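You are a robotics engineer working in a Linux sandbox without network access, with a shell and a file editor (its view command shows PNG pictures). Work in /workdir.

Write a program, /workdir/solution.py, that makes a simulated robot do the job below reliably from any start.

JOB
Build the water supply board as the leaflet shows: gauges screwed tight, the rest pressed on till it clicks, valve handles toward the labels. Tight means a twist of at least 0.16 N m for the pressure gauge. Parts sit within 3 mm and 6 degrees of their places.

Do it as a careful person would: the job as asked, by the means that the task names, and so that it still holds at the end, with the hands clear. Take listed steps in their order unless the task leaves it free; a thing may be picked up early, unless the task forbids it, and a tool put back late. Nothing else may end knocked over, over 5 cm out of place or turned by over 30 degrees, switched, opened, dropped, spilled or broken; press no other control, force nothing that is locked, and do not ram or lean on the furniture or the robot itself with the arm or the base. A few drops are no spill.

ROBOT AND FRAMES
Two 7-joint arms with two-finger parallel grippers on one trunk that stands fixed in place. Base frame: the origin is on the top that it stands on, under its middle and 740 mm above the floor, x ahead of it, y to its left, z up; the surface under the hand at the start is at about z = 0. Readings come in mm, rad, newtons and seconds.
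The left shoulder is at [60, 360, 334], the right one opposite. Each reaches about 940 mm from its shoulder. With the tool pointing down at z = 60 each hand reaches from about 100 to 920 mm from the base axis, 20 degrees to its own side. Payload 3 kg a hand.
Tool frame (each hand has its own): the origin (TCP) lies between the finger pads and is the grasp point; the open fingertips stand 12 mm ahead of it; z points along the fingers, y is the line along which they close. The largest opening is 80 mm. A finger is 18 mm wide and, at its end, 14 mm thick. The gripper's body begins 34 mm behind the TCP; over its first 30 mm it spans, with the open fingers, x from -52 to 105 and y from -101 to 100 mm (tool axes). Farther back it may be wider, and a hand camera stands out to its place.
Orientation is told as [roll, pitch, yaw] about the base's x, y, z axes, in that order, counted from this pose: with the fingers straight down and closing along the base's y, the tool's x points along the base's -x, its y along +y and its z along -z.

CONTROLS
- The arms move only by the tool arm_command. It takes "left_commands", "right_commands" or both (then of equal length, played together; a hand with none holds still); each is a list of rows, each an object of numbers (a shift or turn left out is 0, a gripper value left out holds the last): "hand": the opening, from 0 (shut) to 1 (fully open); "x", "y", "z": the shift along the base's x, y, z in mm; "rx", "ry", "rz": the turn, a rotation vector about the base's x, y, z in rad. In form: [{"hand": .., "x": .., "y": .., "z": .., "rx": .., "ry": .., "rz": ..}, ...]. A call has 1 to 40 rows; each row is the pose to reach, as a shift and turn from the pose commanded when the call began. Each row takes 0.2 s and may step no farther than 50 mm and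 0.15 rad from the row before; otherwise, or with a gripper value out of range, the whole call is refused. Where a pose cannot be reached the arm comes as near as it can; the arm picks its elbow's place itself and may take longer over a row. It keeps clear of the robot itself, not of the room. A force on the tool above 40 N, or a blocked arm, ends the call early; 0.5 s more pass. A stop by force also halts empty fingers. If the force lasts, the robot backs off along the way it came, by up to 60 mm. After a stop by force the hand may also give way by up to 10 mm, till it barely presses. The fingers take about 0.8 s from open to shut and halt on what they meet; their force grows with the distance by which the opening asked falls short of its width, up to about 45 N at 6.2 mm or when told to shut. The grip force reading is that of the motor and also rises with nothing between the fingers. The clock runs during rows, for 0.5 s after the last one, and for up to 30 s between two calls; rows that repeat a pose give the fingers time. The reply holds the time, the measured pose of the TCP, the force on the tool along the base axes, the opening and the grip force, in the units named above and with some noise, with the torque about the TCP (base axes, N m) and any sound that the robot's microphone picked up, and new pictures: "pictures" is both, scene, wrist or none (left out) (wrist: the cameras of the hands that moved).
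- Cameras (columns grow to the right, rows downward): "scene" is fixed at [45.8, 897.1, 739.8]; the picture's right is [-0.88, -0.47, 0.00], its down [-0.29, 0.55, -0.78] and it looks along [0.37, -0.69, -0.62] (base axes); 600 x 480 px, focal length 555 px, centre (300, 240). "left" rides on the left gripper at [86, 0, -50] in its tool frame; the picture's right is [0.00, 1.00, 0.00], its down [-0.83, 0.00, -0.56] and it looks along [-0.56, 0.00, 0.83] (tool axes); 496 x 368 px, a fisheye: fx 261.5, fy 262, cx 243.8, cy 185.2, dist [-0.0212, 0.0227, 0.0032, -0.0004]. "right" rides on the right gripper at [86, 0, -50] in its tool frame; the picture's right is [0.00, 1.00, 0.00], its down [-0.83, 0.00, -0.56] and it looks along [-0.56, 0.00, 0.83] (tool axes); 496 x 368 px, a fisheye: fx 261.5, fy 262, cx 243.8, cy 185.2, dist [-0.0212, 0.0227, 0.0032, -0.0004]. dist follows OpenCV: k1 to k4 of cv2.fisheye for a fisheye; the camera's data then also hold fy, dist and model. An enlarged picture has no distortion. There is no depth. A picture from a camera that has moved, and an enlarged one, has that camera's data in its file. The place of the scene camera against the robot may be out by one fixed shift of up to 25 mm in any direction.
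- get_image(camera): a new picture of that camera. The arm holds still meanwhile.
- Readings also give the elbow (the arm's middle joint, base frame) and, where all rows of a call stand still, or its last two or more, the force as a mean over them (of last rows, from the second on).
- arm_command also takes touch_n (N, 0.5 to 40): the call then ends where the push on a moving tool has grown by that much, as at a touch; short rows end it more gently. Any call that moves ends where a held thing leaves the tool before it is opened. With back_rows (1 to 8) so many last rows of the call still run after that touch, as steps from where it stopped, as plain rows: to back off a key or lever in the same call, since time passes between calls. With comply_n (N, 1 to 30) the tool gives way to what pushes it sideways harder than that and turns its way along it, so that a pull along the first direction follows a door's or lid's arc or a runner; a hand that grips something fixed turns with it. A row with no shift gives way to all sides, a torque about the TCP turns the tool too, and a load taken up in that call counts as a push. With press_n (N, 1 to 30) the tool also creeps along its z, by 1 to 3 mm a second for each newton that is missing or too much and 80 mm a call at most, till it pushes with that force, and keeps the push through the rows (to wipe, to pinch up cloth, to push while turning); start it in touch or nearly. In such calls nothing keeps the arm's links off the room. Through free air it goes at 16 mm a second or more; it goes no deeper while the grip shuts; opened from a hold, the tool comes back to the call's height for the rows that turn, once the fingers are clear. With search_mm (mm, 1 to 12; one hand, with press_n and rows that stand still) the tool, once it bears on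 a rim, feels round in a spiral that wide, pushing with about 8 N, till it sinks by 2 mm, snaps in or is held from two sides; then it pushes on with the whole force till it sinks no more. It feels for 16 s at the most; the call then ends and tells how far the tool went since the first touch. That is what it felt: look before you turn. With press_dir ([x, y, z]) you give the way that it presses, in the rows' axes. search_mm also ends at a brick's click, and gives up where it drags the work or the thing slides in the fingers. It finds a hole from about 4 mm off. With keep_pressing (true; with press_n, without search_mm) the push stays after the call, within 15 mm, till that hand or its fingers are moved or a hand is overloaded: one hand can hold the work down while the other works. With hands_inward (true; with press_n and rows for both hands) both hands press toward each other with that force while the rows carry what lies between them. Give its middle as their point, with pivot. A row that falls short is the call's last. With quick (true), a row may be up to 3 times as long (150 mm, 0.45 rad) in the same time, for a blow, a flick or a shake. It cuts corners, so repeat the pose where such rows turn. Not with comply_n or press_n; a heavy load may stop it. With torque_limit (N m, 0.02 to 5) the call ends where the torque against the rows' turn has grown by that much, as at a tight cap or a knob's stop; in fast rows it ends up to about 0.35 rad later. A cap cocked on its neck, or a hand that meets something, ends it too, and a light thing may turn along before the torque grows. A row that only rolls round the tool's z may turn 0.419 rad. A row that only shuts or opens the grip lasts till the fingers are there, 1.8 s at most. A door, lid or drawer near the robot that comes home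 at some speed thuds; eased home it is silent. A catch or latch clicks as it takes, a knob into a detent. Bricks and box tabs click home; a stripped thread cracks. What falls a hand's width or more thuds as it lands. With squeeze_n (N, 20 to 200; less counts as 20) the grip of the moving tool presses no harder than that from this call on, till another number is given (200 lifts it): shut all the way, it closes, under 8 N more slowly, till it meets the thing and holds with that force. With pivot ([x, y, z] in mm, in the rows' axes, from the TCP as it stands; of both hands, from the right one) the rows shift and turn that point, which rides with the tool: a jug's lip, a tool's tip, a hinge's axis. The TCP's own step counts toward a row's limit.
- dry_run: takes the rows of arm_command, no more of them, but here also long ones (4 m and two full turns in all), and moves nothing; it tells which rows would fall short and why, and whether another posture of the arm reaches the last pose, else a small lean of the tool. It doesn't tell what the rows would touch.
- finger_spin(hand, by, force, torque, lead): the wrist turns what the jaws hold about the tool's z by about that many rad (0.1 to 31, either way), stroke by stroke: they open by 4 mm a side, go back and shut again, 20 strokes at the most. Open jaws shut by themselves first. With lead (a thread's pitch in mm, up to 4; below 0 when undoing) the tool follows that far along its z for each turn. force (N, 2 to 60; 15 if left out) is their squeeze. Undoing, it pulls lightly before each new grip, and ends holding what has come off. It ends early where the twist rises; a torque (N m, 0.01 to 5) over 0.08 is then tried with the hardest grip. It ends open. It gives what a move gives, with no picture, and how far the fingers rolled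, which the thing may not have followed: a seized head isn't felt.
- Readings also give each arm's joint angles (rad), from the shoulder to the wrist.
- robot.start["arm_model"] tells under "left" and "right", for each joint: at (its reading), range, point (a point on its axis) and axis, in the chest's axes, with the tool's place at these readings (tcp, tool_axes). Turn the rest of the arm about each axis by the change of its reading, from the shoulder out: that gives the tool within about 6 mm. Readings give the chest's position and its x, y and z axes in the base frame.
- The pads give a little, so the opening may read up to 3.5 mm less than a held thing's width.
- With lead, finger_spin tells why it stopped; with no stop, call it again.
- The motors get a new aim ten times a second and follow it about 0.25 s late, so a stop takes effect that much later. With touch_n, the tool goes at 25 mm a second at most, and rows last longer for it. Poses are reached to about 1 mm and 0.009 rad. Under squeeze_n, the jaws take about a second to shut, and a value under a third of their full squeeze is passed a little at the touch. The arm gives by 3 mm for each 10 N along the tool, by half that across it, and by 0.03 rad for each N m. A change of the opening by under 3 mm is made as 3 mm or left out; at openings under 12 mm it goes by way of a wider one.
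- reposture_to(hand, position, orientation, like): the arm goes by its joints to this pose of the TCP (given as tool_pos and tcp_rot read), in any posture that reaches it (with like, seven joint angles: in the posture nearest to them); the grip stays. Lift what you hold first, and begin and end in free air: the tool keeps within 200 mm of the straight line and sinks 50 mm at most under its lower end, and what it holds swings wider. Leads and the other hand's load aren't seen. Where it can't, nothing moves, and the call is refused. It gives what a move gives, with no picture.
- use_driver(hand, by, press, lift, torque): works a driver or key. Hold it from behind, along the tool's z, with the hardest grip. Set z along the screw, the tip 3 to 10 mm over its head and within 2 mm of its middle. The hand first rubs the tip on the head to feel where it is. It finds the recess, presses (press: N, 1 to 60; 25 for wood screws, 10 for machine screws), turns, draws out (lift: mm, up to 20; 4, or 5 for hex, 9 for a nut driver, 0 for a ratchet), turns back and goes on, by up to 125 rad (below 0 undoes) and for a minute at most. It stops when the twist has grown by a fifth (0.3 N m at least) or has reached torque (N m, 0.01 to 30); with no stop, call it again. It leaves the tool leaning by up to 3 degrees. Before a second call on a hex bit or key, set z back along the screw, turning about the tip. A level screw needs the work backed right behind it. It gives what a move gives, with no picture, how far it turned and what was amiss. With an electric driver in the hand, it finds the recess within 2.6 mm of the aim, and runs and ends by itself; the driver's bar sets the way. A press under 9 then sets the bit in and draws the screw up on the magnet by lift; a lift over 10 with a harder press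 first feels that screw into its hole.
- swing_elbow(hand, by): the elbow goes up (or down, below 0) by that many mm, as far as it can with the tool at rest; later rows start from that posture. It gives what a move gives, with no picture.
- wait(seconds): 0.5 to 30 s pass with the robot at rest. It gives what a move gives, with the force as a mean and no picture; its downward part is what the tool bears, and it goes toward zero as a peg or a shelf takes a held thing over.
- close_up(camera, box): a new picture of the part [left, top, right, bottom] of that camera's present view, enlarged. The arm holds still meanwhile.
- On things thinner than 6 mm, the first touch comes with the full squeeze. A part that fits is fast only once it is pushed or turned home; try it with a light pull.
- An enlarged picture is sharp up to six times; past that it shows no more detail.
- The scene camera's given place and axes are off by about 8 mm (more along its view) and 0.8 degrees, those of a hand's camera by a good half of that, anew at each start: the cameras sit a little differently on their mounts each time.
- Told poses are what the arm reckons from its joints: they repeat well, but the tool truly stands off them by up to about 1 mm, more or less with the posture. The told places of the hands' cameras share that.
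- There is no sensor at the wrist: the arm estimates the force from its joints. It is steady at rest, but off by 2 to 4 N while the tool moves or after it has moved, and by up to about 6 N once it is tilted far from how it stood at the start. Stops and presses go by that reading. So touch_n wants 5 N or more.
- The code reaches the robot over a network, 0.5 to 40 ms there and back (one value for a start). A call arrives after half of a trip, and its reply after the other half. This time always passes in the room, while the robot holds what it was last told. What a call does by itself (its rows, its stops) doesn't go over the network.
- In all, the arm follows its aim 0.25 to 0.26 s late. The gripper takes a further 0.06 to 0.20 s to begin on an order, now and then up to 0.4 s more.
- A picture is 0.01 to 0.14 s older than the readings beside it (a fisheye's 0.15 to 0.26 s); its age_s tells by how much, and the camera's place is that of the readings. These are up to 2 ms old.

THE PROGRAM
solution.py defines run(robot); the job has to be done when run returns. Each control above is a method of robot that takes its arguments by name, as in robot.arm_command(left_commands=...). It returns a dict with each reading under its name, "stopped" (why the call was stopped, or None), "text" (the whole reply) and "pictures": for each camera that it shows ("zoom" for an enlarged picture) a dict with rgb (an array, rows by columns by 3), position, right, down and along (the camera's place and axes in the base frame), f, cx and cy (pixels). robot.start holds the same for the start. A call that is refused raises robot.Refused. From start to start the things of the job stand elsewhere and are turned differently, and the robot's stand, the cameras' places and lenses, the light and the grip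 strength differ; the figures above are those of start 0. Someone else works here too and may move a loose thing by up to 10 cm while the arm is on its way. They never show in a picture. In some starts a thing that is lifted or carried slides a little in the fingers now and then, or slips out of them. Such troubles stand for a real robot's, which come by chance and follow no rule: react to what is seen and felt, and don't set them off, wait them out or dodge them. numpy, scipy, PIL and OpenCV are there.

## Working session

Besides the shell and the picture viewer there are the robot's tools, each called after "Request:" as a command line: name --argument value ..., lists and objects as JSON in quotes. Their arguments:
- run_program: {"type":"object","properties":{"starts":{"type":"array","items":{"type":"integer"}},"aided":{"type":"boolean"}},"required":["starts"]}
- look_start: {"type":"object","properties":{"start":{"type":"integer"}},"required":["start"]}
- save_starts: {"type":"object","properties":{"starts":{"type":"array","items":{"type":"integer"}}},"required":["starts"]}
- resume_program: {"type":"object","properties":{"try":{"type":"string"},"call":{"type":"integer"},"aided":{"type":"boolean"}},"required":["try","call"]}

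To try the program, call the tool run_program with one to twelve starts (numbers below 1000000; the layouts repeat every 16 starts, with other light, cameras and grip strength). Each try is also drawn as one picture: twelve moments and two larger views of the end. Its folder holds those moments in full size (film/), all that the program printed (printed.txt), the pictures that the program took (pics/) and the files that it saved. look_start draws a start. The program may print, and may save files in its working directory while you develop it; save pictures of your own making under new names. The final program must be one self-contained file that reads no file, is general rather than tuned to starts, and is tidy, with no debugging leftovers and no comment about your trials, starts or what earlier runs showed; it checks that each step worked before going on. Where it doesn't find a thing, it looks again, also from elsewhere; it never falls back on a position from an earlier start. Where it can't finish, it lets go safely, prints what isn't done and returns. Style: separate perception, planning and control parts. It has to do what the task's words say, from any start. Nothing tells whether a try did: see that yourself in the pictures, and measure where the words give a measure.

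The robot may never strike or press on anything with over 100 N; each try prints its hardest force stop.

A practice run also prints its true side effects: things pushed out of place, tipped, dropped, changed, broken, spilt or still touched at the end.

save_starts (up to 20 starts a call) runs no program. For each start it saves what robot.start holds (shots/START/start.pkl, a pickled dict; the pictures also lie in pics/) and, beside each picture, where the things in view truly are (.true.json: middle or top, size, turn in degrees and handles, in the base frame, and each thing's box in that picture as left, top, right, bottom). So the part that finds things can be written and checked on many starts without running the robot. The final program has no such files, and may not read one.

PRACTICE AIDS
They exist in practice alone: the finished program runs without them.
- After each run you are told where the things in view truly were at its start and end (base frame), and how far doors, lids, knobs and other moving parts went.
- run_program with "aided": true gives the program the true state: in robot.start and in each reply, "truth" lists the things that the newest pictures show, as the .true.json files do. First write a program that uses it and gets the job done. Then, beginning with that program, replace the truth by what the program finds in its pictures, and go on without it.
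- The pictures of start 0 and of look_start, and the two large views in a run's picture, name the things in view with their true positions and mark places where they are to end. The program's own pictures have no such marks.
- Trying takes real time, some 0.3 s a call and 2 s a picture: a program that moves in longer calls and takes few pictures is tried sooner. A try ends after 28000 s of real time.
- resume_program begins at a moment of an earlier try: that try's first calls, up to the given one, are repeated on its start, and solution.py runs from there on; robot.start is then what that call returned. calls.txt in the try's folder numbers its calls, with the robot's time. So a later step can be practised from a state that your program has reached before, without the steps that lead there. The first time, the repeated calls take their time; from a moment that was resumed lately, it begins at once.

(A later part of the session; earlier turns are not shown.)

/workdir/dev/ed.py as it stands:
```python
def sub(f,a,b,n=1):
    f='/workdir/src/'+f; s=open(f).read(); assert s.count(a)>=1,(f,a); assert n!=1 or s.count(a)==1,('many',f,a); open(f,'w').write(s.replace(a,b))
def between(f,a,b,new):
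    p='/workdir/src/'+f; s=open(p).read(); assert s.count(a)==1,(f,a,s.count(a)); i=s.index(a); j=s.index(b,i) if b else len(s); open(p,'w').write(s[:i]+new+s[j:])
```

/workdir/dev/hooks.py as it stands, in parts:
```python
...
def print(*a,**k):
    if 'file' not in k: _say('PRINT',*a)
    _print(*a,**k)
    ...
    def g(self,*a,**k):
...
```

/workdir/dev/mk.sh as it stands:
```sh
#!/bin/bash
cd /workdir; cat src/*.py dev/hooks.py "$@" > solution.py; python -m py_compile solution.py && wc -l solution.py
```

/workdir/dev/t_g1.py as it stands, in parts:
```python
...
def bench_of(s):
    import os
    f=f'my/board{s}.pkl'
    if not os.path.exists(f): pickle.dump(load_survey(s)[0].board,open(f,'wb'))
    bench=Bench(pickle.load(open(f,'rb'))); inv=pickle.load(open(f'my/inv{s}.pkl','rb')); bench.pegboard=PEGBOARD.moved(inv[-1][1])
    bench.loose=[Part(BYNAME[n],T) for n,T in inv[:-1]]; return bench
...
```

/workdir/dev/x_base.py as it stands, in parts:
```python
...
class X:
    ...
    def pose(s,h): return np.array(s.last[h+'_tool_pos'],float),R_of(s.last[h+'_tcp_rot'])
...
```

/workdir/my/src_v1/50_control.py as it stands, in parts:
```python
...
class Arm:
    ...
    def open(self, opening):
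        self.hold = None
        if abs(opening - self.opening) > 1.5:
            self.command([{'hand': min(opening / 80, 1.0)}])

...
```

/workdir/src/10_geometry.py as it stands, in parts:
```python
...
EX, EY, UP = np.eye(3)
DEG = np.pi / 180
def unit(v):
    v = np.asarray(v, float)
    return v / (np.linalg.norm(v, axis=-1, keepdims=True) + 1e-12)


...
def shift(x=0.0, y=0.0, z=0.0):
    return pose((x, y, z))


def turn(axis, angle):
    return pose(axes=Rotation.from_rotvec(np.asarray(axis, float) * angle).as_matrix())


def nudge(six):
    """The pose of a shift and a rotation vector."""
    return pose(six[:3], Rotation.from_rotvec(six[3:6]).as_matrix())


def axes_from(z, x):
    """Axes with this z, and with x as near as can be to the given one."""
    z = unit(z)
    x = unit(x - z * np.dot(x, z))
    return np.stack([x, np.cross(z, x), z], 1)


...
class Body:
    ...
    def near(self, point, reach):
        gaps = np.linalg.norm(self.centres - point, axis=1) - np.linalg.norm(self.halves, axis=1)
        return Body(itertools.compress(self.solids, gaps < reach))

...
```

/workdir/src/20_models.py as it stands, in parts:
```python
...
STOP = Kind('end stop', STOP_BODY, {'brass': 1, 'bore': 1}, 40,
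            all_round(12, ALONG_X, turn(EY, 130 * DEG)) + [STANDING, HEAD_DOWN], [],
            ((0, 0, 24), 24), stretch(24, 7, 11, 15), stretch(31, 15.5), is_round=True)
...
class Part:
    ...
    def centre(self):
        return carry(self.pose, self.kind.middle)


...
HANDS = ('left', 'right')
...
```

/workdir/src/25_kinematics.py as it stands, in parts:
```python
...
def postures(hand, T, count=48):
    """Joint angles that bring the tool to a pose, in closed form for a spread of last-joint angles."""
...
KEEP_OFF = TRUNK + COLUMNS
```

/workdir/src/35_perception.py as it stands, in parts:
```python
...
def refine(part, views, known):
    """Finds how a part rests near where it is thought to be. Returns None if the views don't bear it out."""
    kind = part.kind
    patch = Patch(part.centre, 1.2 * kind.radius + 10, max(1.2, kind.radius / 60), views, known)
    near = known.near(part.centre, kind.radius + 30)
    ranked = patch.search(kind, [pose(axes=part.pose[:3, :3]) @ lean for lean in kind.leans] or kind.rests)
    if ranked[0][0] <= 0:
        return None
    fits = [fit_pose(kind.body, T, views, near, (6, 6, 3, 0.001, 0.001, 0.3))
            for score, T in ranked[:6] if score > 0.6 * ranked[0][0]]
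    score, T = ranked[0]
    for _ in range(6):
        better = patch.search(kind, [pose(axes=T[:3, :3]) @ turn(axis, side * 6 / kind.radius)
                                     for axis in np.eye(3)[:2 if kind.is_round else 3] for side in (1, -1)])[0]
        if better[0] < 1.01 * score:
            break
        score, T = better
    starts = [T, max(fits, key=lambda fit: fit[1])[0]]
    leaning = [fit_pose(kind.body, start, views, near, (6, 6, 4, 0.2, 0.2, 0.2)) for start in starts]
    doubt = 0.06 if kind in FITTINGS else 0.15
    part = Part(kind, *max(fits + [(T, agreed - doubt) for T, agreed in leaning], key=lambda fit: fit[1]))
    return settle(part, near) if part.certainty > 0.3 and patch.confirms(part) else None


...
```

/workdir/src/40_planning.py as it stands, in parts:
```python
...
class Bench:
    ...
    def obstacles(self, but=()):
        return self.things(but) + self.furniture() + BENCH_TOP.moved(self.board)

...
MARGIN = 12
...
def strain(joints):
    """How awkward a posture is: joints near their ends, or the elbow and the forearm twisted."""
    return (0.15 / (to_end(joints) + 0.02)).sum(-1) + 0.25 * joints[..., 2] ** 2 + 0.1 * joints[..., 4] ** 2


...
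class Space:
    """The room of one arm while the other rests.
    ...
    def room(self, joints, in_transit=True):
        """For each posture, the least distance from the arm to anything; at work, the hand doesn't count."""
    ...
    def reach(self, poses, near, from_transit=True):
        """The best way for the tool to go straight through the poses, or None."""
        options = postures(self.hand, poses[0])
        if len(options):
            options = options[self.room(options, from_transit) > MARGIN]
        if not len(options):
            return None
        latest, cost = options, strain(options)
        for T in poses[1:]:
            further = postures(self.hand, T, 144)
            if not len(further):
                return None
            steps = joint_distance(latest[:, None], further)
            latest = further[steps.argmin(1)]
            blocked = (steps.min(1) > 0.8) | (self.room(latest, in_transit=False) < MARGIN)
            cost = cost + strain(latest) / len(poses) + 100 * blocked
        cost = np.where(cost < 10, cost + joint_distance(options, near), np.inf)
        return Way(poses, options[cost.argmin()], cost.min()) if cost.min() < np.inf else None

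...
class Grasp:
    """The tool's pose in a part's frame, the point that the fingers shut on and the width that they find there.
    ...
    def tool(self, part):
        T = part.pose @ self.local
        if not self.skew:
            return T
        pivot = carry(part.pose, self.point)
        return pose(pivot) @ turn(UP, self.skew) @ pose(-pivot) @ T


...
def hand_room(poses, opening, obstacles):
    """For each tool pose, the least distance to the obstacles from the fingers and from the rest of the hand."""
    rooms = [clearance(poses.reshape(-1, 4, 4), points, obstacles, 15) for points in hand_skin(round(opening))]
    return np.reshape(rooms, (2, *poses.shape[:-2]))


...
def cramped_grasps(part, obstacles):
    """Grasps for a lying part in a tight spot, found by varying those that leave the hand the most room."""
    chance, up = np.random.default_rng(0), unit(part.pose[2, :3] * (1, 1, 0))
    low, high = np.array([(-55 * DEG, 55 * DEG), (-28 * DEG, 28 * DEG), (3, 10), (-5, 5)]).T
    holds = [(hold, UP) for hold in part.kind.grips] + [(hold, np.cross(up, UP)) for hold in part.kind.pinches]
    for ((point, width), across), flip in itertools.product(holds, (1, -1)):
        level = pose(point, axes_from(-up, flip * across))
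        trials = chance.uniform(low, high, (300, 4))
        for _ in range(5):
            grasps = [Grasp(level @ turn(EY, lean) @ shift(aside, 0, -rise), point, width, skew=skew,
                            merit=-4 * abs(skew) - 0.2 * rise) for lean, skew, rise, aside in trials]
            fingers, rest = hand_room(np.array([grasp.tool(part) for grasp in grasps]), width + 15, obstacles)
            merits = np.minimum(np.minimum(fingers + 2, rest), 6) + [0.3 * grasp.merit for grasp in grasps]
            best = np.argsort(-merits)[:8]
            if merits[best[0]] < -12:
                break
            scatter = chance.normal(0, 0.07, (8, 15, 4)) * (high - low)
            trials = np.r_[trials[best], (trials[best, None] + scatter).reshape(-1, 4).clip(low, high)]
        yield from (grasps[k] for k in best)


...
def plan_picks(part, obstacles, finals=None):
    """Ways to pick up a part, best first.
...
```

```bash
cd /workdir && export OMP_NUM_THREADS=1 OPENBLAS_NUM_THREADS=1; cat > dev/t_g9.py <<'EOF'
import sys; argv=sys.argv; __name__='x'
exec(open('/workdir/dev/t_g1.py').read())
bench=bench_of(0)
part=min(bench.loose,key=lambda p:np.linalg.norm(p.centre[:2]-(523,184)))
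obs=bench.obstacles([part]); nearby=(obs+KEEP_OFF).near(part.centre,330)
up=unit(part.pose[2,:3]*(1,1,0)); (point,width),=STOP.pinches
for flip in (1,-1):
  level=pose(point,axes_from(-up,flip*np.cross(up,UP)))
  for lean in range(-55,56,5):
    best=None
    gs=[Grasp(level@turn(EY,lean*DEG)@shift(aside,0,-rise),point,width,skew=sk*DEG) for sk in range(-28,29,4) for rise in (3,5,7,10) for aside in (-5,-2.5,0,2.5,5)]
    f,r=hand_room(np.array([g.tool(part) for g in gs]),width+15,nearby); m=np.minimum(f+2,r); k=m.argmax(); g=gs[k]; T=g.tool(part)
    if m[k]<-3: continue
    out=[]
    for h in HANDS:
        sp=Space(h,obs); o=postures(h,T,144); out.append(f"{h[0]} n{len(o)} room {sp.room(o,False).max() if len(o) else 0:.0f} strain {strain(o).min() if len(o) else 0:.1f}")
    print(flip,lean,'f %.1f r %.1f'%(f[k],r[k]),'skew',round(g.skew/DEG),g.local[:3,3].round(),T[:3,2].round(2),T[:3,0].round(2),*out)
EOF
python dev/t_g9.py
```

```text
1 -35 f 2.7 r -0.4 skew 8 [ 7. -8. 16.] [ 0.56 -0.1  -0.82] [-0.81  0.14 -0.57] l n103 room 41 strain 2.1 r n59 room 41 strain 1.1
1 -30 f -0.2 r -0.6 skew -4 [ 4. -8. 16.] [ 0.46 -0.19 -0.87] [-0.8   0.32 -0.5 ] l n123 room 50 strain 1.8 r n46 room 50 strain 1.0
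1 -25 f -1.4 r -0.0 skew -4 [ 5. -2. 16.] [ 0.39 -0.16 -0.91] [-0.84  0.34 -0.42] l n153 room 49 strain 1.5 r n45 room 49 strain 1.0
1 -20 f -0.2 r -0.1 skew 12 [ 3. -6. 16.] [ 0.34 -0.04 -0.94] [-0.93  0.1  -0.34] l n194 room 48 strain 1.2 r n56 room 48 strain 0.8
1 -15 f 2.7 r -0.1 skew 28 [ 5. -7. 16.] [ 0.25  0.05 -0.97] [-0.95 -0.17 -0.26] l n138 room 40 strain 1.0 r n52 room 40 strain 0.8
-1 35 f 1.5 r -0.2 skew 28 [  5. -10.  16.] [ 0.56  0.1  -0.82] [0.81 0.14 0.57] l n155 room 36 strain 1.3 r n90 room 36 strain 0.9
-1 40 f 0.6 r 1.7 skew 16 [  4. -10.  16.] [ 0.64 -0.02 -0.77] [ 0.77 -0.03  0.64] l n97 room 25 strain 1.7 r n79 room 25 strain 0.8
-1 45 f 3.2 r 3.3 skew 16 [11. -4. 16.] [ 0.71 -0.02 -0.71] [ 0.71 -0.02  0.71] l n88 room 23 strain 1.8 r n83 room 23 strain 0.9
-1 50 f 0.2 r 2.0 skew 16 [ 7. -1. 16.] [ 0.77 -0.03 -0.64] [ 0.64 -0.02  0.77] l n62 room 9 strain 2.0 r n84 room 9 strain 0.9
-1 55 f -1.5 r -0.1 skew -8 [ 2. -7. 16.] [ 0.74 -0.36 -0.57] [ 0.52 -0.25  0.82] l n0 room 0 strain 0.0 r n45 room 6 strain 0.8
```

```bash
cd /workdir && export OMP_NUM_THREADS=1 OPENBLAS_NUM_THREADS=1; python - <<'EOF'
exec(open('/workdir/dev/ed.py').read())
sub('40_planning.py',"""        for _ in range(5):
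            grasps = [Grasp(level""","""        for _ in range(6):
            grasps = [Grasp(level""")
sub('40_planning.py',"""            best = np.argsort(-merits)[:8]
""","""            order = np.argsort(-merits)
            best = order[np.sort(np.unique(np.round(trials[order, 0] / (3 * DEG)), return_index=True)[1])][:10]
""")
sub('40_planning.py',"scatter = chance.normal(0, 0.07, (8, 15, 4)) * (high - low)","scatter = chance.normal(0, 0.07, (len(best), 15, 4)) * (high - low)")
sub('40_planning.py',"""found by varying those that leave the hand the most room.""","""found by varying those that leave the most room for their lean.""")
sub('40_planning.py',"self.room(latest, in_transit=False) < MARGIN)","self.room(latest, in_transit=False) < MARGIN / 2)")
sub('40_planning.py',"options[self.room(options, from_transit) > MARGIN]","options[self.room(options, from_transit) > (MARGIN if from_transit else MARGIN / 2)]")
EOF
cat > dev/t_g10.py <<'EOF'
# how often marginal parts can be picked under perception noise
import sys; argv=sys.argv; __name__='x'
exec(open('/workdir/dev/t_g1.py').read())
rng=np.random.default_rng(1)
for a in argv[1:]:
    s,x,y=map(int,a.split(',')); out=[]; t0=time.process_time()
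    for k in range(10):
        bench=bench_of(s); part=min(bench.loose,key=lambda p:np.linalg.norm(p.centre[:2]-(x,y)))
        c=part.centre; part.pose=pose(c+rng.normal(0,1,3)*(1,1,0))@turn(UP,rng.normal(0,3)*DEG)@pose(-c)@part.pose
        bench.board=bench.board@nudge(rng.normal(0,1,6)*(0.7,0.7,0,0,0,0.002))
        out.append(len(list(itertools.islice(plan_picks(part,bench.obstacles([part])),9))))
    print(a,part.kind.name,out,round((time.process_time()-t0)/10,1),flush=True)
EOF
(python dev/t_g10.py 0,523,184 2,454,5 8,466,187 8,517,216 8,118,170 > my/a.txt &); python dev/t_g10.py 9,511,-6 11,523,202 14,518,62 14,11,192 10,80,222; sleep 10; cat my/a.txt
```

```text
9,511,-6 end stop [4, 4, 4, 0, 4, 8, 4, 8, 4, 4] 0.5
11,523,202 end stop [0, 0, 0, 0, 0, 0, 0, 0, 0, 0] 0.7
14,518,62 end stop [9, 9, 8, 8, 9, 9, 9, 9, 9, 9] 0.6
14,11,192 blue valve [8, 9, 8, 9, 4, 9, 2, 9, 9, 4] 2.9
10,80,222 end stop [9, 9, 9, 9, 9, 9, 9, 9, 9, 9] 1.2
0,523,184 end stop [4, 9, 4, 8, 9, 9, 9, 9, 9, 9] 0.6
2,454,5 end stop [9, 9, 9, 9, 9, 9, 9, 9, 9, 9] 0.8
8,466,187 end stop [8, 9, 8, 0, 4, 4, 8, 8, 8, 9] 0.5
8,517,216 end stop [0, 0, 8, 0, 8, 8, 8, 2, 8, 8] 0.5
8,118,170 end stop [9, 9, 9, 9, 9, 9, 9, 9, 9, 9] 0.3
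```

```bash
cd /workdir && bash dev/mk.sh && export OMP_NUM_THREADS=1 OPENBLAS_NUM_THREADS=1; (python dev/t_j1.py 2 0 1 3 4 5 6 7 > my/ga.txt 2>&1 &) ; timeout 570 python dev/t_j1.py 8 9 10 11 12 13 14 15 > my/gb.txt 2>&1; sleep 15; grep -h "done\|Setback" my/ga.txt my/gb.txt | head -30
```

```text
2514 solution.py
start 2 done 12 t 32
start 0 done 12 t 26
start 1 done 12 t 46
start 3 done 12 t 23
start 4 done 12 t 24
start 5 done 12 t 30
start 6 done 12 t 27
start 7 done 12 t 57
start 8 done 12 t 46
start 9 done 12 t 49
start 10 done 12 t 24
start 11 done 12 t 30
start 12 done 12 t 25
start 13 done 12 t 23
start 14 done 12 t 33
start 15 done 12 t 27
```

Request:
run_program --starts '[0,2,6,7,8,9,10,11,12,13,14,15]' --aided true

```text
start 0: the program ran to its end; ended at 1404 s after 824 calls; force stops 0; side effects: none; picture: runs/030_start0/film.png
truly, at the start (base frame, mm): cold water header middle [452.0, -402.0, 32.0], turned 165.0 degrees; hot water header middle [364.0, -288.0, 32.0], turned 7.0 degrees; pressure gauge middle [605.0, 272.0, 22.0], turned -132.0 degrees; pressure gauge middle [475.0, 1.0, 22.0], turned 123.0 degrees; cold ball valve middle [198.0, 202.0, 15.0], turned -139.0 degrees; cold ball valve middle [488.0, 562.0, 15.0], turned 15.0 degrees; cold ball valve middle [234.0, 273.0, 21.0], turned 121.0 degrees; hot ball valve middle [654.0, 354.0, 15.0], turned 101.0 degrees; hot ball valve middle [335.0, 355.0, 24.0], turned 141.0 degrees; brass end stop middle [293.0, 279.0, 21.0], turned 141.0 degrees; brass end stop middle [296.0, 504.0, 12.0], turned -116.0 degrees; brass end stop middle [522.0, 182.0, 12.0], turned -107.0 degrees; leaflet middle [639.0, -4.0, 193.0], turned -91.0 degrees; fitting pegboard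 middle [365.0, 340.0, 10.0], turned -90.0 degrees; leaflet middle [991.0, -225.0, 233.0], turned 90.0 degrees; panel schedule middle [991.0, 215.0, 233.0], turned 90.0 degrees
truly, at the end (base frame, mm): cold water header middle [274.0, -5.0, 62.0], turned -90.0 degrees; hot water header middle [386.0, -5.0, 62.0], turned -90.0 degrees; pressure gauge middle [274.0, 113.0, 89.0], turned 177.0 degrees; pressure gauge middle [386.0, 113.0, 89.0], turned 52.0 degrees; cold ball valve middle [399.0, 303.0, 24.0], turned -90.0 degrees; cold ball valve middle [488.0, 562.0, 15.0], turned 15.0 degrees; cold ball valve middle [234.0, 274.0, 21.0], turned 122.0 degrees; hot ball valve middle [378.0, -77.0, 111.0], turned -90.0 degrees; hot ball valve middle [378.0, 42.0, 111.0], turned -87.0 degrees; brass end stop middle [386.0, -17.0, 88.0], turned 166.0 degrees; brass end stop middle [274.0, -17.0, 88.0], turned 166.0 degrees; fitting pegboard middle [365.0, 341.0, 10.0], turned -90.0 degrees; leaflet middle [639.0, -4.0, 193.0], turned -91.0 degrees
Setback: the left hand touched something on its way to the blue valve.
Setback: there was no room to put the blue valve down.
Setback: there was no room to put the blue valve down.
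Setback: there was no room to put the blue valve down.
Setback: there was no room to put the blue valve down.
Setback: there was no room to put the blue valve down.
Setback: there was no room to put the blue valve down.
Setback: there was no room to put the blue valve down.
Setback: there was no room to put the blue valve down.
Setback: there was no room to put the blue valve down.
Setback: there was no room to put the blue valve down.
Setback: there was no room to put the blue valve down.
Setback: there was no room to put the blue valve down.
Setback: there was no room to put the blue valve down.
Setback: there was no room to put the blue valve down.
Setback: there was no room to put the blue valve down.
Setback: there was no room to put the blue valve down.
Setback: there was no room to put the blue valve down.
Setback: there was no room to put the blue valve down.
Setback: there was no room to put the blue valve down.
Setback: there was no room to put the blue valve down.
Setback: there was no room to put the blue valve down.
Setback: there was no room to put the blue valve down.
Setback: there was no room to put the blue valve down.
Setback: there was no room to put the blue valve down.
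Setback: there was no room to put the blue valve down.
Setback: there was no room to put the blue valve down.
Not done: blue valve on stub 1 of the blue header, blue valve on stub 3 of the blue header, blue valve on stub 4 of the blue header.

start 2: the program ran to its end; ended at 1937 s after 1203 calls; force stops 0; side effects: none; picture: runs/030_start2/film.png
truly, at the start (base frame, mm): cold water header middle [264.0, -597.0, 32.0], turned 163.0 degrees; hot water header middle [229.0, -475.0, 32.0], turned 8.0 degrees; pressure gauge middle [511.0, 264.0, 22.0], turned 170.0 degrees; pressure gauge middle [415.0, 180.0, 31.0], turned 151.0 degrees; cold ball valve middle [86.0, 75.0, 15.0], turned 147.0 degrees; cold ball valve middle [239.0, 70.0, 24.0], turned 10.0 degrees; cold ball valve middle [250.0, 311.0, 16.0], turned -136.0 degrees; hot ball valve middle [322.0, 64.0, 25.0], turned 31.0 degrees; hot ball valve middle [83.0, 166.0, 15.0], turned 156.0 degrees; brass end stop middle [453.0, 4.0, 12.0], turned 70.0 degrees; brass end stop middle [431.0, 337.0, 12.0], turned 180.0 degrees; brass end stop middle [455.0, 66.0, 12.0], turned 66.0 degrees; leaflet middle [589.0, -155.0, 193.0], turned -90.0 degrees; panel schedule middle [941.0, 65.0, 233.0], turned 90.0 degrees
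truly, at the end (base frame, mm): cold water header middle [224.0, -155.0, 62.0], turned -90.0 degrees; hot water header middle [336.0, -155.0, 62.0], turned -90.0 degrees; pressure gauge middle [224.0, -37.0, 89.0], turned 140.0 degrees; pressure gauge middle [336.0, -37.0, 89.0], turned -169.0 degrees; cold ball valve middle [216.0, -227.0, 111.0], turned -91.0 degrees; cold ball valve middle [216.0, -107.0, 111.0], turned -88.0 degrees; cold ball valve middle [216.0, -287.0, 111.0], turned -93.0 degrees; hot ball valve middle [328.0, -107.0, 111.0], turned -90.0 degrees; hot ball valve middle [328.0, -227.0, 111.0], turned -90.0 degrees; brass end stop middle [224.0, -167.0, 88.0], turned 87.0 degrees; brass end stop middle [336.0, -167.0, 88.0], turned 153.0 degrees; brass end stop middle [336.0, -287.0, 88.0], turned 86.0 degrees
Setback: the red header is no longer where it was.
Setback: the gauge slipped out of the left hand.
Setback: the blue valve on stub 4 of the blue header is not yet as it should be.
Setback: the blue valve on stub 4 of the blue header is not yet as it should be.
The water supply board is built.

start 6: the program ran to its end; ended at 1372 s after 860 calls; force stops 1, the hardest at 40 N; side effects: none; picture: runs/030_start6/film.png
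truly, at the start (base frame, mm): cold water header middle [223.0, -528.0, 32.0], turned -9.0 degrees; hot water header middle [470.0, -267.0, 32.0], turned -103.0 degrees; pressure gauge middle [398.0, 413.0, 22.0], turned 81.0 degrees; pressure gauge middle [403.0, 118.0, 20.0], turned 179.0 degrees; cold ball valve middle [482.0, 115.0, 15.0], turned -17.0 degrees; cold ball valve middle [490.0, 342.0, 21.0], turned 27.0 degrees; hot ball valve middle [590.0, 176.0, 15.0], turned -109.0 degrees; hot ball valve middle [250.0, 410.0, 15.0], turned -117.0 degrees; brass end stop middle [335.0, 395.0, 12.0], turned -76.0 degrees; brass end stop middle [602.0, 337.0, 12.0], turned 177.0 degrees; leaflet middle [639.0, -105.0, 193.0], turned -90.0 degrees; fitting pegboard middle [365.0, 240.0, 10.0], turned -90.0 degrees; leaflet middle [991.0, -325.0, 233.0], turned 90.0 degrees
truly, at the end (base frame, mm): cold water header middle [274.0, -105.0, 62.0], turned -90.0 degrees; hot water header middle [386.0, -105.0, 62.0], turned -90.0 degrees; pressure gauge middle [274.0, 13.0, 89.0], turned 100.0 degrees; pressure gauge middle [386.0, 13.0, 89.0], turned -93.0 degrees; cold ball valve middle [266.0, -57.0, 111.0], turned -91.0 degrees; cold ball valve middle [266.0, -237.0, 111.0], turned -91.0 degrees; cold ball valve middle [266.0, -177.0, 111.0], turned -90.0 degrees; hot ball valve middle [378.0, -57.0, 111.0], turned -90.0 degrees; hot ball valve middle [378.0, -177.0, 111.0], turned -90.0 degrees; brass end stop middle [386.0, -117.0, 88.0], turned -178.0 degrees; brass end stop middle [386.0, -237.0, 88.0], turned 152.0 degrees; brass end stop middle [274.0, -117.0, 88.0], turned -77.0 degrees
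The water supply board is built.

start 7: the program ran to its end; ended at 1692 s after 1063 calls; force stops 2, the hardest at 40 N; side effects: none; picture: runs/030_start7/film.png
truly, at the start (base frame, mm): cold water header middle [318.0, -410.0, 32.0], turned 10.0 degrees; hot water header middle [454.0, -276.0, 32.0], turned 176.0 degrees; pressure gauge middle [396.0, 520.0, 22.0], turned -10.0 degrees; pressure gauge middle [374.0, 306.0, 31.0], turned -8.0 degrees; cold ball valve middle [402.0, 368.0, 25.0], turned 0.0 degrees; cold ball valve middle [467.0, 121.0, 19.0], turned -8.0 degrees; cold ball valve middle [387.0, 229.0, 23.0], turned 130.0 degrees; hot ball valve middle [146.0, 242.0, 15.0], turned 145.0 degrees; hot ball valve middle [558.0, 251.0, 15.0], turned 107.0 degrees; brass end stop middle [466.0, 188.0, 12.0], turned -46.0 degrees; brass end stop middle [289.0, 525.0, 12.0], turned -78.0 degrees; brass end stop middle [104.0, 202.0, 12.0], turned -112.0 degrees; leaflet middle [639.0, -5.0, 193.0], turned -90.0 degrees; fitting pegboard middle [365.0, 340.0, 10.0], turned -90.0 degrees; leaflet middle [991.0, -225.0, 233.0], turned 90.0 degrees
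truly, at the end (base frame, mm): cold water header middle [274.0, -5.0, 62.0], turned -90.0 degrees; hot water header middle [386.0, -5.0, 62.0], turned -90.0 degrees; pressure gauge middle [386.0, 113.0, 89.0], turned -11.0 degrees; pressure gauge middle [274.0, 113.0, 89.0], turned -32.0 degrees; cold ball valve middle [266.0, -77.0, 111.0], turned -87.0 degrees; cold ball valve middle [266.0, -137.0, 111.0], turned -90.0 degrees; cold ball valve middle [266.0, 43.0, 111.0], turned -91.0 degrees; hot ball valve middle [378.0, 43.0, 111.0], turned -89.0 degrees; hot ball valve middle [378.0, -77.0, 111.0], turned -90.0 degrees; brass end stop middle [274.0, -17.0, 88.0], turned 139.0 degrees; brass end stop middle [386.0, -17.0, 88.0], turned -155.0 degrees; brass end stop middle [386.0, -137.0, 88.0], turned 150.0 degrees
Setback: the right hand touched something on its way to the end stop.
Setback: the gauge has moved.
The water supply board is built.

start 8: the program ran to its end; ended at 1713 s after 1045 calls; force stops 3, the hardest at 45 N; side effects: none; picture: runs/030_start8/film.png
truly, at the start (base frame, mm): cold water header middle [533.0, -352.0, 32.0], turned 159.0 degrees; hot water header middle [325.0, -196.0, 32.0], turned 0.0 degrees; pressure gauge middle [312.0, 530.0, 22.0], turned 104.0 degrees; pressure gauge middle [465.0, -6.0, 22.0], turned 169.0 degrees; cold ball valve middle [327.0, 297.0, 24.0], turned 43.0 degrees; cold ball valve middle [183.0, 192.0, 15.0], turned 21.0 degrees; cold ball valve middle [234.0, 314.0, 21.0], turned 166.0 degrees; hot ball valve middle [476.0, 107.0, 19.0], turned 16.0 degrees; hot ball valve middle [480.0, 537.0, 15.0], turned -162.0 degrees; brass end stop middle [516.0,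 216.0, 12.0], turned 69.0 degrees; brass end stop middle [615.0, 363.0, 12.0], turned -7.0 degrees; leaflet middle [639.0, 45.0, 193.0], turned -90.0 degrees; fitting pegboard middle [367.0, 378.0, 10.0], turned -90.0 degrees
truly, at the end (base frame, mm): cold water header middle [274.0, 45.0, 62.0], turned -90.0 degrees; hot water header middle [386.0, 45.0, 62.0], turned -90.0 degrees; pressure gauge middle [386.0, 163.0, 89.0], turned -66.0 degrees; pressure gauge middle [274.0, 163.0, 89.0], turned 139.0 degrees; cold ball valve middle [266.0, -27.0, 111.0], turned -90.0 degrees; cold ball valve middle [266.0, 93.0, 111.0], turned -90.0 degrees; cold ball valve middle [266.0, -87.0, 111.0], turned -92.0 degrees; hot ball valve middle [378.0, 93.0, 111.0], turned -89.0 degrees; brass end stop middle [386.0, -87.0, 88.0], turned -161.0 degrees; brass end stop middle [274.0, 33.0, 88.0], turned 58.0 degrees; brass end stop middle [386.0, 33.0, 88.0], turned -161.0 degrees
Setback: the end stop slipped out of the right hand.
The water supply board is built.

start 9: the program ran to its end; ended at 1904 s after 1184 calls; force stops 4, the hardest at 40 N; side effects: none; picture: runs/030_start9/film.png
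truly, at the start (base frame, mm): cold water header middle [454.0, -488.0, 32.0], turned -11.0 degrees; hot water header middle [385.0, -356.0, 32.0], turned 3.0 degrees; pressure gauge middle [530.0, 315.0, 22.0], turned 93.0 degrees; pressure gauge middle [469.0, 93.0, 24.0], turned 179.0 degrees; cold ball valve middle [254.0, 379.0, 15.0], turned 154.0 degrees; cold ball valve middle [379.0, 178.0, 24.0], turned 127.0 degrees; cold ball valve middle [722.0, 243.0, 15.0], turned 13.0 degrees; hot ball valve middle [307.0, 149.0, 24.0], turned -120.0 degrees; hot ball valve middle [150.0, 229.0, 15.0], turned -117.0 degrees; brass end stop middle [465.0, 389.0, 12.0], turned -71.0 degrees; brass end stop middle [586.0, 192.0, 12.0], turned -140.0 degrees; brass end stop middle [511.0, -6.0, 12.0], turned -71.0 degrees; leaflet middle [639.0, -105.0, 193.0], turned -90.0 degrees; fitting pegboard middle [346.0, 225.0, 10.0], turned -92.0 degrees; leaflet middle [991.0, -325.0, 233.0], turned 90.0 degrees
truly, at the end (base frame, mm): cold water header middle [274.0, -105.0, 62.0], turned -90.0 degrees; hot water header middle [386.0, -105.0, 62.0], turned -90.0 degrees; pressure gauge middle [386.0, 13.0, 89.0], turned 104.0 degrees; pressure gauge middle [274.0, 13.0, 89.0], turned 77.0 degrees; cold ball valve middle [266.0, -177.0, 111.0], turned -92.0 degrees; cold ball valve middle [266.0, -57.0, 111.0], turned -89.0 degrees; cold ball valve middle [266.0, -237.0, 111.0], turned -89.0 degrees; hot ball valve middle [378.0, -57.0, 111.0], turned -90.0 degrees; hot ball valve middle [378.0, -177.0, 111.0], turned -91.0 degrees; brass end stop middle [386.0, -117.0, 88.0], turned -15.0 degrees; brass end stop middle [274.0, -117.0, 88.0], turned -34.0 degrees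; brass end stop middle [386.0, -237.0, 88.0], turned 15.0 degrees
Setback: the end stop could not be gripped.
Setback: the blue valve slipped out of the right hand.
The water supply board is built.

start 10: the program ran to its end; ended at 1551 s after 989 calls; force stops 1, the hardest at 40 N; side effects: none; picture: runs/030_start10/film.png
truly, at the start (base frame, mm): cold water header middle [243.0, -567.0, 32.0], turned -169.0 degrees; hot water header middle [426.0, -441.0, 32.0], turned -172.0 degrees; pressure gauge middle [427.0, 370.0, 22.0], turned 44.0 degrees; pressure gauge middle [423.0, -19.0, 22.0], turned 104.0 degrees; cold ball valve middle [173.0, 89.0, 18.0], turned -121.0 degrees; cold ball valve middle [220.0, 312.0, 17.0], turned -117.0 degrees; cold ball valve middle [355.0, 81.0, 23.0], turned 120.0 degrees; hot ball valve middle [43.0, 79.0, 15.0], turned -144.0 degrees; hot ball valve middle [597.0, 110.0, 15.0], turned -77.0 degrees; brass end stop middle [298.0, 136.0, 21.0], turned 173.0 degrees; brass end stop middle [395.0, 225.0, 21.0], turned 10.0 degrees; brass end stop middle [81.0, 222.0, 12.0], turned 57.0 degrees; leaflet middle [591.0, -166.0, 193.0], turned -91.0 degrees; fitting pegboard middle [315.0, 190.0, 10.0], turned -90.0 degrees
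truly, at the end (base frame, mm): cold water header middle [224.0, -155.0, 62.0], turned -90.0 degrees; hot water header middle [336.0, -155.0, 62.0], turned -90.0 degrees; pressure gauge middle [224.0, -37.0, 89.0], turned -19.0 degrees; pressure gauge middle [336.0, -37.0, 89.0], turned 38.0 degrees; cold ball valve middle [216.0, -226.0, 111.0], turned -93.0 degrees; cold ball valve middle [216.0, -287.0, 111.0], turned -89.0 degrees; cold ball valve middle [216.0, -107.0, 111.0], turned -90.0 degrees; hot ball valve middle [328.0, -227.0, 111.0], turned -90.0 degrees; hot ball valve middle [328.0, -107.0, 111.0], turned -89.0 degrees; brass end stop middle [336.0, -167.0, 88.0], turned 121.0 degrees; brass end stop middle [336.0, -287.0, 88.0], turned 138.0 degrees; brass end stop middle [224.0, -167.0, 88.0], turned 165.0 degrees
The water supply board is built.

start 11: the program ran to its end; ended at 1656 s after 1055 calls; force stops 0; side effects: none; picture: runs/030_start11/film.png
truly, at the start (base frame, mm): cold water header middle [395.0, -411.0, 32.0], turned -177.0 degrees; hot water header middle [370.0, -277.0, 32.0], turned -11.0 degrees; pressure gauge middle [458.0, 162.0, 22.0], turned 70.0 degrees; pressure gauge middle [481.0, -8.0, 22.0], turned -28.0 degrees; cold ball valve middle [379.0, 240.0, 21.0], turned -148.0 degrees; cold ball valve middle [465.0, 304.0, 24.0], turned 153.0 degrees; cold ball valve middle [555.0, 346.0, 15.0], turned 34.0 degrees; hot ball valve middle [254.0, 498.0, 15.0], turned -132.0 degrees; hot ball valve middle [236.0, 285.0, 21.0], turned 105.0 degrees; brass end stop middle [367.0, 459.0, 17.0], turned 86.0 degrees; brass end stop middle [454.0, 435.0, 21.0], turned 117.0 degrees; brass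 end stop middle [523.0, 202.0, 12.0], turned -92.0 degrees; leaflet middle [639.0, -5.0, 193.0], turned -90.0 degrees; fitting pegboard middle [365.0, 340.0, 10.0], turned -90.0 degrees
truly, at the end (base frame, mm): cold water header middle [274.0, -5.0, 62.0], turned -90.0 degrees; hot water header middle [386.0, -5.0, 62.0], turned -90.0 degrees; pressure gauge middle [274.0, 113.0, 89.0], turned -1.0 degrees; pressure gauge middle [386.0, 113.0, 89.0], turned 5.0 degrees; cold ball valve middle [266.0, 43.0, 111.0], turned -91.0 degrees; cold ball valve middle [266.0, -137.0, 111.0], turned -90.0 degrees; cold ball valve middle [266.0, -77.0, 111.0], turned -91.0 degrees; hot ball valve middle [378.0, -77.0, 111.0], turned -90.0 degrees; hot ball valve middle [378.0, 43.0, 111.0], turned -90.0 degrees; brass end stop middle [386.0, -137.0, 88.0], turned 171.0 degrees; brass end stop middle [386.0, -17.0, 88.0], turned 52.0 degrees; brass end stop middle [274.0, -17.0, 88.0], turned 165.0 degrees
Setback: the gauge is no longer where it was.
Setback: the gauge is no longer where it was.
The water supply board is built.

start 12: the program ran to its end; ended at 3094 s after 2261 calls; force stops 0; side effects: none; picture: runs/030_start12/film.png
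truly, at the start (base frame, mm): cold water header middle [446.0, -316.0, 32.0], turned 155.0 degrees; hot water header middle [254.0, -173.0, 32.0], turned -178.0 degrees; pressure gauge middle [83.0, 508.0, 22.0], turned 41.0 degrees; pressure gauge middle [311.0, 618.0, 22.0], turned -178.0 degrees; cold ball valve middle [426.0, 453.0, 24.0], turned -27.0 degrees; cold ball valve middle [651.0, 489.0, 15.0], turned 62.0 degrees; cold ball valve middle [464.0, 98.0, 22.0], turned -35.0 degrees; hot ball valve middle [488.0, 316.0, 15.0], turned -29.0 degrees; hot ball valve middle [359.0, 332.0, 26.0], turned 14.0 degrees; brass end stop middle [392.0, 598.0, 12.0], turned -85.0 degrees; brass end stop middle [534.0, 560.0, 12.0], turned -150.0 degrees; brass end stop middle [340.0, 466.0, 21.0], turned 9.0 degrees; leaflet middle [639.0, 95.0, 193.0], turned -90.0 degrees; fitting pegboard middle [365.0, 440.0, 10.0], turned -90.0 degrees
truly, at the end (base frame, mm): cold water header middle [274.0, 95.0, 62.0], turned -90.0 degrees; hot water header middle [386.0, 95.0, 62.0], turned -90.0 degrees; pressure gauge middle [409.0, -238.0, 18.0], turned -101.0 degrees; pressure gauge middle [386.0, 213.0, 89.0], turned -171.0 degrees; cold ball valve middle [266.0, 143.0, 111.0], turned -87.0 degrees; cold ball valve middle [266.0, 23.0, 111.0], turned -91.0 degrees; cold ball valve middle [266.0, -37.0, 111.0], turned -90.0 degrees; hot ball valve middle [378.0, 23.0, 111.0], turned -91.0 degrees; hot ball valve middle [378.0, 143.0, 111.0], turned -91.0 degrees; brass end stop middle [274.0, 83.0, 88.0], turned -33.0 degrees; brass end stop middle [386.0, -37.0, 88.0], turned -151.0 degrees; brass end stop middle [386.0, 83.0, 88.0], turned -151.0 degrees
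Setback: the gauge is no longer where it was.
Setback: the gauge is no longer where it was.
Setback: the gauge is no longer where it was.
Setback: the gauge is no longer where it was.
Setback: the gauge is no longer where it was.
Setback: no gauge was found.
Setback: the gauge is no longer where it was.
Setback: the gauge is no longer where it was.
Not done: gauge on the blue header.

start 13: the program ran to its end; ended at 2782 s after 1958 calls; force stops 1, the hardest at 40 N; side effects: none; picture: runs/030_start13/film.png
truly, at the start (base frame, mm): 
truly, at the end (base frame, mm): 
Setback: no end stop was found.
Setback: no end stop was found.
Setback: no end stop was found.
Setback: no end stop was found.
Setback: no end stop was found.
Setback: no end stop was found.
Setback: no end stop was found.
Setback: no end stop was found.
Not done: end stop on stub 2 of the blue header.

start 14: the program ran to its end; ended at 1659 s after 1033 calls; force stops 0; side effects: none; picture: runs/030_start14/film.png
truly, at the start (base frame, mm): cold water header middle [457.0, -471.0, 32.0], turned 14.0 degrees; hot water header middle [455.0, -359.0, 32.0], turned -2.0 degrees; pressure gauge middle [589.0, 162.0, 22.0], turned 174.0 degrees; pressure gauge middle [305.0, 419.0, 22.0], turned -167.0 degrees; cold ball valve middle [330.0, 216.0, 29.0], turned -31.0 degrees; cold ball valve middle [10.0, 191.0, 15.0], turned 167.0 degrees; cold ball valve middle [318.0, 130.0, 20.0], turned -112.0 degrees; hot ball valve middle [189.0, 101.0, 22.0], turned -153.0 degrees; hot ball valve middle [306.0, 300.0, 24.0], turned 29.0 degrees; brass end stop middle [106.0, 107.0, 12.0], turned -133.0 degrees; brass end stop middle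 [517.0, 63.0, 12.0], turned -96.0 degrees; brass end stop middle [481.0, 224.0, 21.0], turned 18.0 degrees; leaflet middle [639.0, -105.0, 193.0], turned -90.0 degrees; fitting pegboard middle [365.0, 240.0, 10.0], turned -90.0 degrees; leaflet middle [991.0, -325.0, 233.0], turned 90.0 degrees
truly, at the end (base frame, mm): cold water header middle [274.0, -105.0, 62.0], turned -90.0 degrees; hot water header middle [386.0, -105.0, 62.0], turned -90.0 degrees; pressure gauge middle [274.0, 13.0, 89.0], turned 90.0 degrees; pressure gauge middle [386.0, 13.0, 89.0], turned -79.0 degrees; cold ball valve middle [266.0, -177.0, 111.0], turned -90.0 degrees; cold ball valve middle [266.0, -237.0, 111.0], turned -91.0 degrees; cold ball valve middle [266.0, -57.0, 111.0], turned -89.0 degrees; hot ball valve middle [378.0, -177.0, 111.0], turned -91.0 degrees; hot ball valve middle [378.0, -57.0, 111.0], turned -91.0 degrees; brass end stop middle [274.0, -117.0, 88.0], turned 108.0 degrees; brass end stop middle [386.0, -237.0, 88.0], turned 14.0 degrees; brass end stop middle [386.0, -117.0, 88.0], turned -73.0 degrees
Setback: the right hand touched something on its way to the red valve.
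The water supply board is built.

start 15: the program ran to its end; ended at 1719 s after 1149 calls; force stops 0; side effects: none; picture: runs/030_start15/film.png
truly, at the start (base frame, mm): cold water header middle [317.0, -478.0, 32.0], turned 145.0 degrees; hot water header middle [358.0, -299.0, 32.0], turned 171.0 degrees; pressure gauge middle [645.0, 378.0, 22.0], turned -49.0 degrees; pressure gauge middle [107.0, 106.0, 22.0], turned -99.0 degrees; cold ball valve middle [322.0, 205.0, 24.0], turned -177.0 degrees; cold ball valve middle [514.0, 527.0, 15.0], turned 60.0 degrees; cold ball valve middle [464.0, 283.0, 24.0], turned -36.0 degrees; hot ball valve middle [267.0, 304.0, 24.0], turned 134.0 degrees; hot ball valve middle [468.0, 97.0, 21.0], turned 9.0 degrees; brass end stop middle [410.0, 338.0, 21.0], turned 132.0 degrees; brass end stop middle [176.0, 285.0, 12.0], turned 12.0 degrees; brass end stop middle [493.0, 362.0, 21.0], turned -152.0 degrees; leaflet middle [639.0, -55.0, 193.0], turned -90.0 degrees; fitting pegboard middle [365.0, 290.0, 10.0], turned -90.0 degrees
truly, at the end (base frame, mm): cold water header middle [274.0, -55.0, 62.0], turned -90.0 degrees; hot water header middle [386.0, -55.0, 62.0], turned -90.0 degrees; pressure gauge middle [274.0, 63.0, 89.0], turned -13.0 degrees; pressure gauge middle [386.0, 63.0, 89.0], turned -157.0 degrees; cold ball valve middle [266.0, -7.0, 111.0], turned -90.0 degrees; cold ball valve middle [266.0, -187.0, 111.0], turned -92.0 degrees; cold ball valve middle [266.0, -129.0, 111.0], turned -78.0 degrees; hot ball valve middle [378.0, -128.0, 111.0], turned -86.0 degrees; hot ball valve middle [378.0, -7.0, 111.0], turned -89.0 degrees; brass end stop middle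 [386.0, -187.0, 88.0], turned 154.0 degrees; brass end stop middle [386.0, -67.0, 88.0], turned -165.0 degrees; brass end stop middle [274.0, -67.0, 88.0], turned 30.0 degrees
Setback: the blue valve on stub 3 of the blue header is not yet as it should be.
Setback: the blue valve on stub 3 of the blue header is not yet as it should be.
Setback: the blue valve on stub 3 of the blue header is not yet as it should be.
Setback: the blue valve on stub 3 of the blue header is not yet as it should be.
Setback: the blue valve on stub 3 of the blue header is not yet as it should be.
Setback: the blue valve on stub 3 of the blue header is not yet as it should be.
Setback: the blue valve on stub 3 of the blue header is not yet as it should be.
Setback: the blue valve on stub 3 of the blue header is not yet as it should be.
Not done: blue valve on stub 3 of the blue header.
```

```bash
cd /workdir && ls -la runs/030_start0 | head -12; cat dev/odd.py dev/jb.py dev/lg.py; cp -r src my/src_v4; grep -n "touched something" runs/030_start0/log.txt | head -3
```

```text
total 59428
drwxr-xr-x  4 agent agent     4096 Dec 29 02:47 .
drwxr-xr-x 71 agent agent     4096 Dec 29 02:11 ..
-rw-r--r--  1 agent agent    19429 Jan  1  1970 calls.txt
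drwxr-xr-x  2 agent agent     4096 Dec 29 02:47 film
-rw-r--r--  1 agent agent  1492599 Jan  1  1970 film.png
-rw-r--r--  1 agent agent 59120073 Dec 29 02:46 job.pkl
-rw-r--r--  1 agent agent    41225 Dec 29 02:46 log.txt
drwxr-xr-x  2 agent agent    12288 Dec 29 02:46 pics
-rw-r--r--  1 agent agent     1634 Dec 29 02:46 printed.txt
-rw-r--r--  1 agent agent    16114 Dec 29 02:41 snaps.pkl
-rw-r--r--  1 agent agent   119022 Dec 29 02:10 solution.py
import sys,re,subprocess
# odd.py run... : only the unusual lines of a log
for r in sys.argv[1:]:
    L=subprocess.run(['python','/workdir/dev/lg.py',r,'0','100000','200'],capture_output=True,text=True).stdout.split('\n')
    print('==',r,L[-2][:70])
    for l in L:
        if re.search(r'!!|PRINT Set|PRINT Gave|Not done|passed its limit|travel failed|refused|search_mm|make_room|Error|File|straighten|shove|survey \[|False\)|None\)|thud|crack|fall short|blocked',l): print('  ',l[:170])
exec(open('/workdir/dev/lib.py').read())
class Job:
    def __init__(s,run):
        s.dir=sorted(glob.glob(f'/workdir/runs/{run}*'))[-1]; D=pickle.load(open(s.dir+'/job.pkl','rb')); s.log,s.fits,s.surveys,s.calls=D['log'],D['fits'],D['surveys'],D.get('calls')
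        s.snaps=pickle.load(open(s.dir+'/snaps.pkl','rb')); s.cal={h:Calibration(*map(np.copy,s.snaps[0]['cal'][h])) for h in HANDS}; s.board=s.snaps[0]['board']
    def view(s,i,cover=None,cal=None):
        e=s.log[i]; pic=dict(e['pic'],rgb=cv2.imdecode(e['pic']['rgb'],1))
        v=View(pic,s.tool(i),(cal or s.cal)[e['cam']],cover_of(e['state'])+TRUNK if cover is None else cover); v.index=i; v.cam=e['cam']; return v
    def tool(s,i,h=None):
        e=s.log[i]; st=e['state']; h=h or e['cam']
        return pose(st[h+'_tool_pos'],Rotation.from_euler('xyz',st[h+'_tcp_rot']).as_matrix())@FINGERS_DOWN
    def fit(s,k):
        f=s.fits[k]; return dict(f,body=unplain(f['body']),others=unplain(f['others']),views=[s.view(v[0],unplain(v[3])) for v in f['views']])
    def show(s,k,size=400,T=None,half=None):
        f=s.fit(k); b=f['body'].moved(f['T1'] if T is None else T); c=b.corners(); 
        return [overlay(v,[b],((c.min(0)+c.max(0))/2,half or 0.75*np.ptp(c,axis=0).max()),size,f['others']) for v in f['views']]
    def bench(s,k):
        n=s.snaps[k]; b=Bench(n['board']); b.pegboard=unplain(n['peg']); by={x.name:x for x in KINDS_OF_PART}
        b.loose=[Part(by[a],T) for a,T in n['loose']]; b.fitted={PLACES[i]:Part(PLACES[i].kind,T) for i,T in n['fitted'].items()}; return b
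def unplain(l): return Body(Solid(*a) for a in l)
def recal(J):
    for c in J.cal.values(): c.offset=np.zeros(6)
    n=[i for i,e in enumerate(J.log) if e['tag']=='close_up'][:16]
    J.board,sc=calibrate(J.board,[J.view(i) for i in n]); return J.board
def kind_of(f):
    return next(k for k in KINDS_OF_PART if len(k.body.solids)==len(f['body'].solids) and all(a.colour==b.colour for a,b in zip(k.body.solids,f['body'].solids)))
def truth_for(J,i,p):
    ts=[t for t in J.log[i]['truth'] or [] if KINDS.get(t['name']) is p.kind]
    return min(ts,key=lambda t:np.linalg.norm(p.centre-t['centre'])) if ts else None
import sys,re,glob
# lg.py run [from_call to_call]
d=sorted(glob.glob(f'/workdir/runs/{sys.argv[1]}*'))[-1]; a,b=(map(int,sys.argv[2:4]) if len(sys.argv)>3 else (0,10**9)); ref=0
for l in open(d+'/log.txt'):
    m=re.match(r' *(\d+) +(\d+) +(\d+)',l)
    if m and not a<=int(m[1])<=b: continue
    if 'every row is in reach' in l or 'changed by as much' in l or re.search(r'  (shut|ease) ',l) or re.search(r' take \w+ .* = None',l) and 0: continue
    if 'found no way there' in l: ref+=1; continue
    l=re.sub(r'stopped \((left|right) hand\): |\(the readings are from.*| = None','',l.rstrip()); l=re.sub(r'\[ +','[',l); l=re.sub(r'(?<=\S) +',' ',l[16:]) if m else l
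    l=l.replace('. ',' ').replace('.]',']').replace(' ]',']').replace('-0 ','0 ').replace('-0]','0]').replace('right','R').replace('left','L')
    print((f'{m[1]} {m[3]}s' if m else '')+(f' ({ref} refused)' if ref else ''),l[:int(sys.argv[4]) if len(sys.argv)>4 else 190]); ref=0
318: 790  1287  1886     take left <blue valve [395, 300, 160] t36> UP w24+12 at[ 0.  0. 58.] m9.0 !! the left hand touched something on its way to the blue valve
319: 791  1289  1888  PRINT Setback: the left hand touched something on its way to the blue valve.
```

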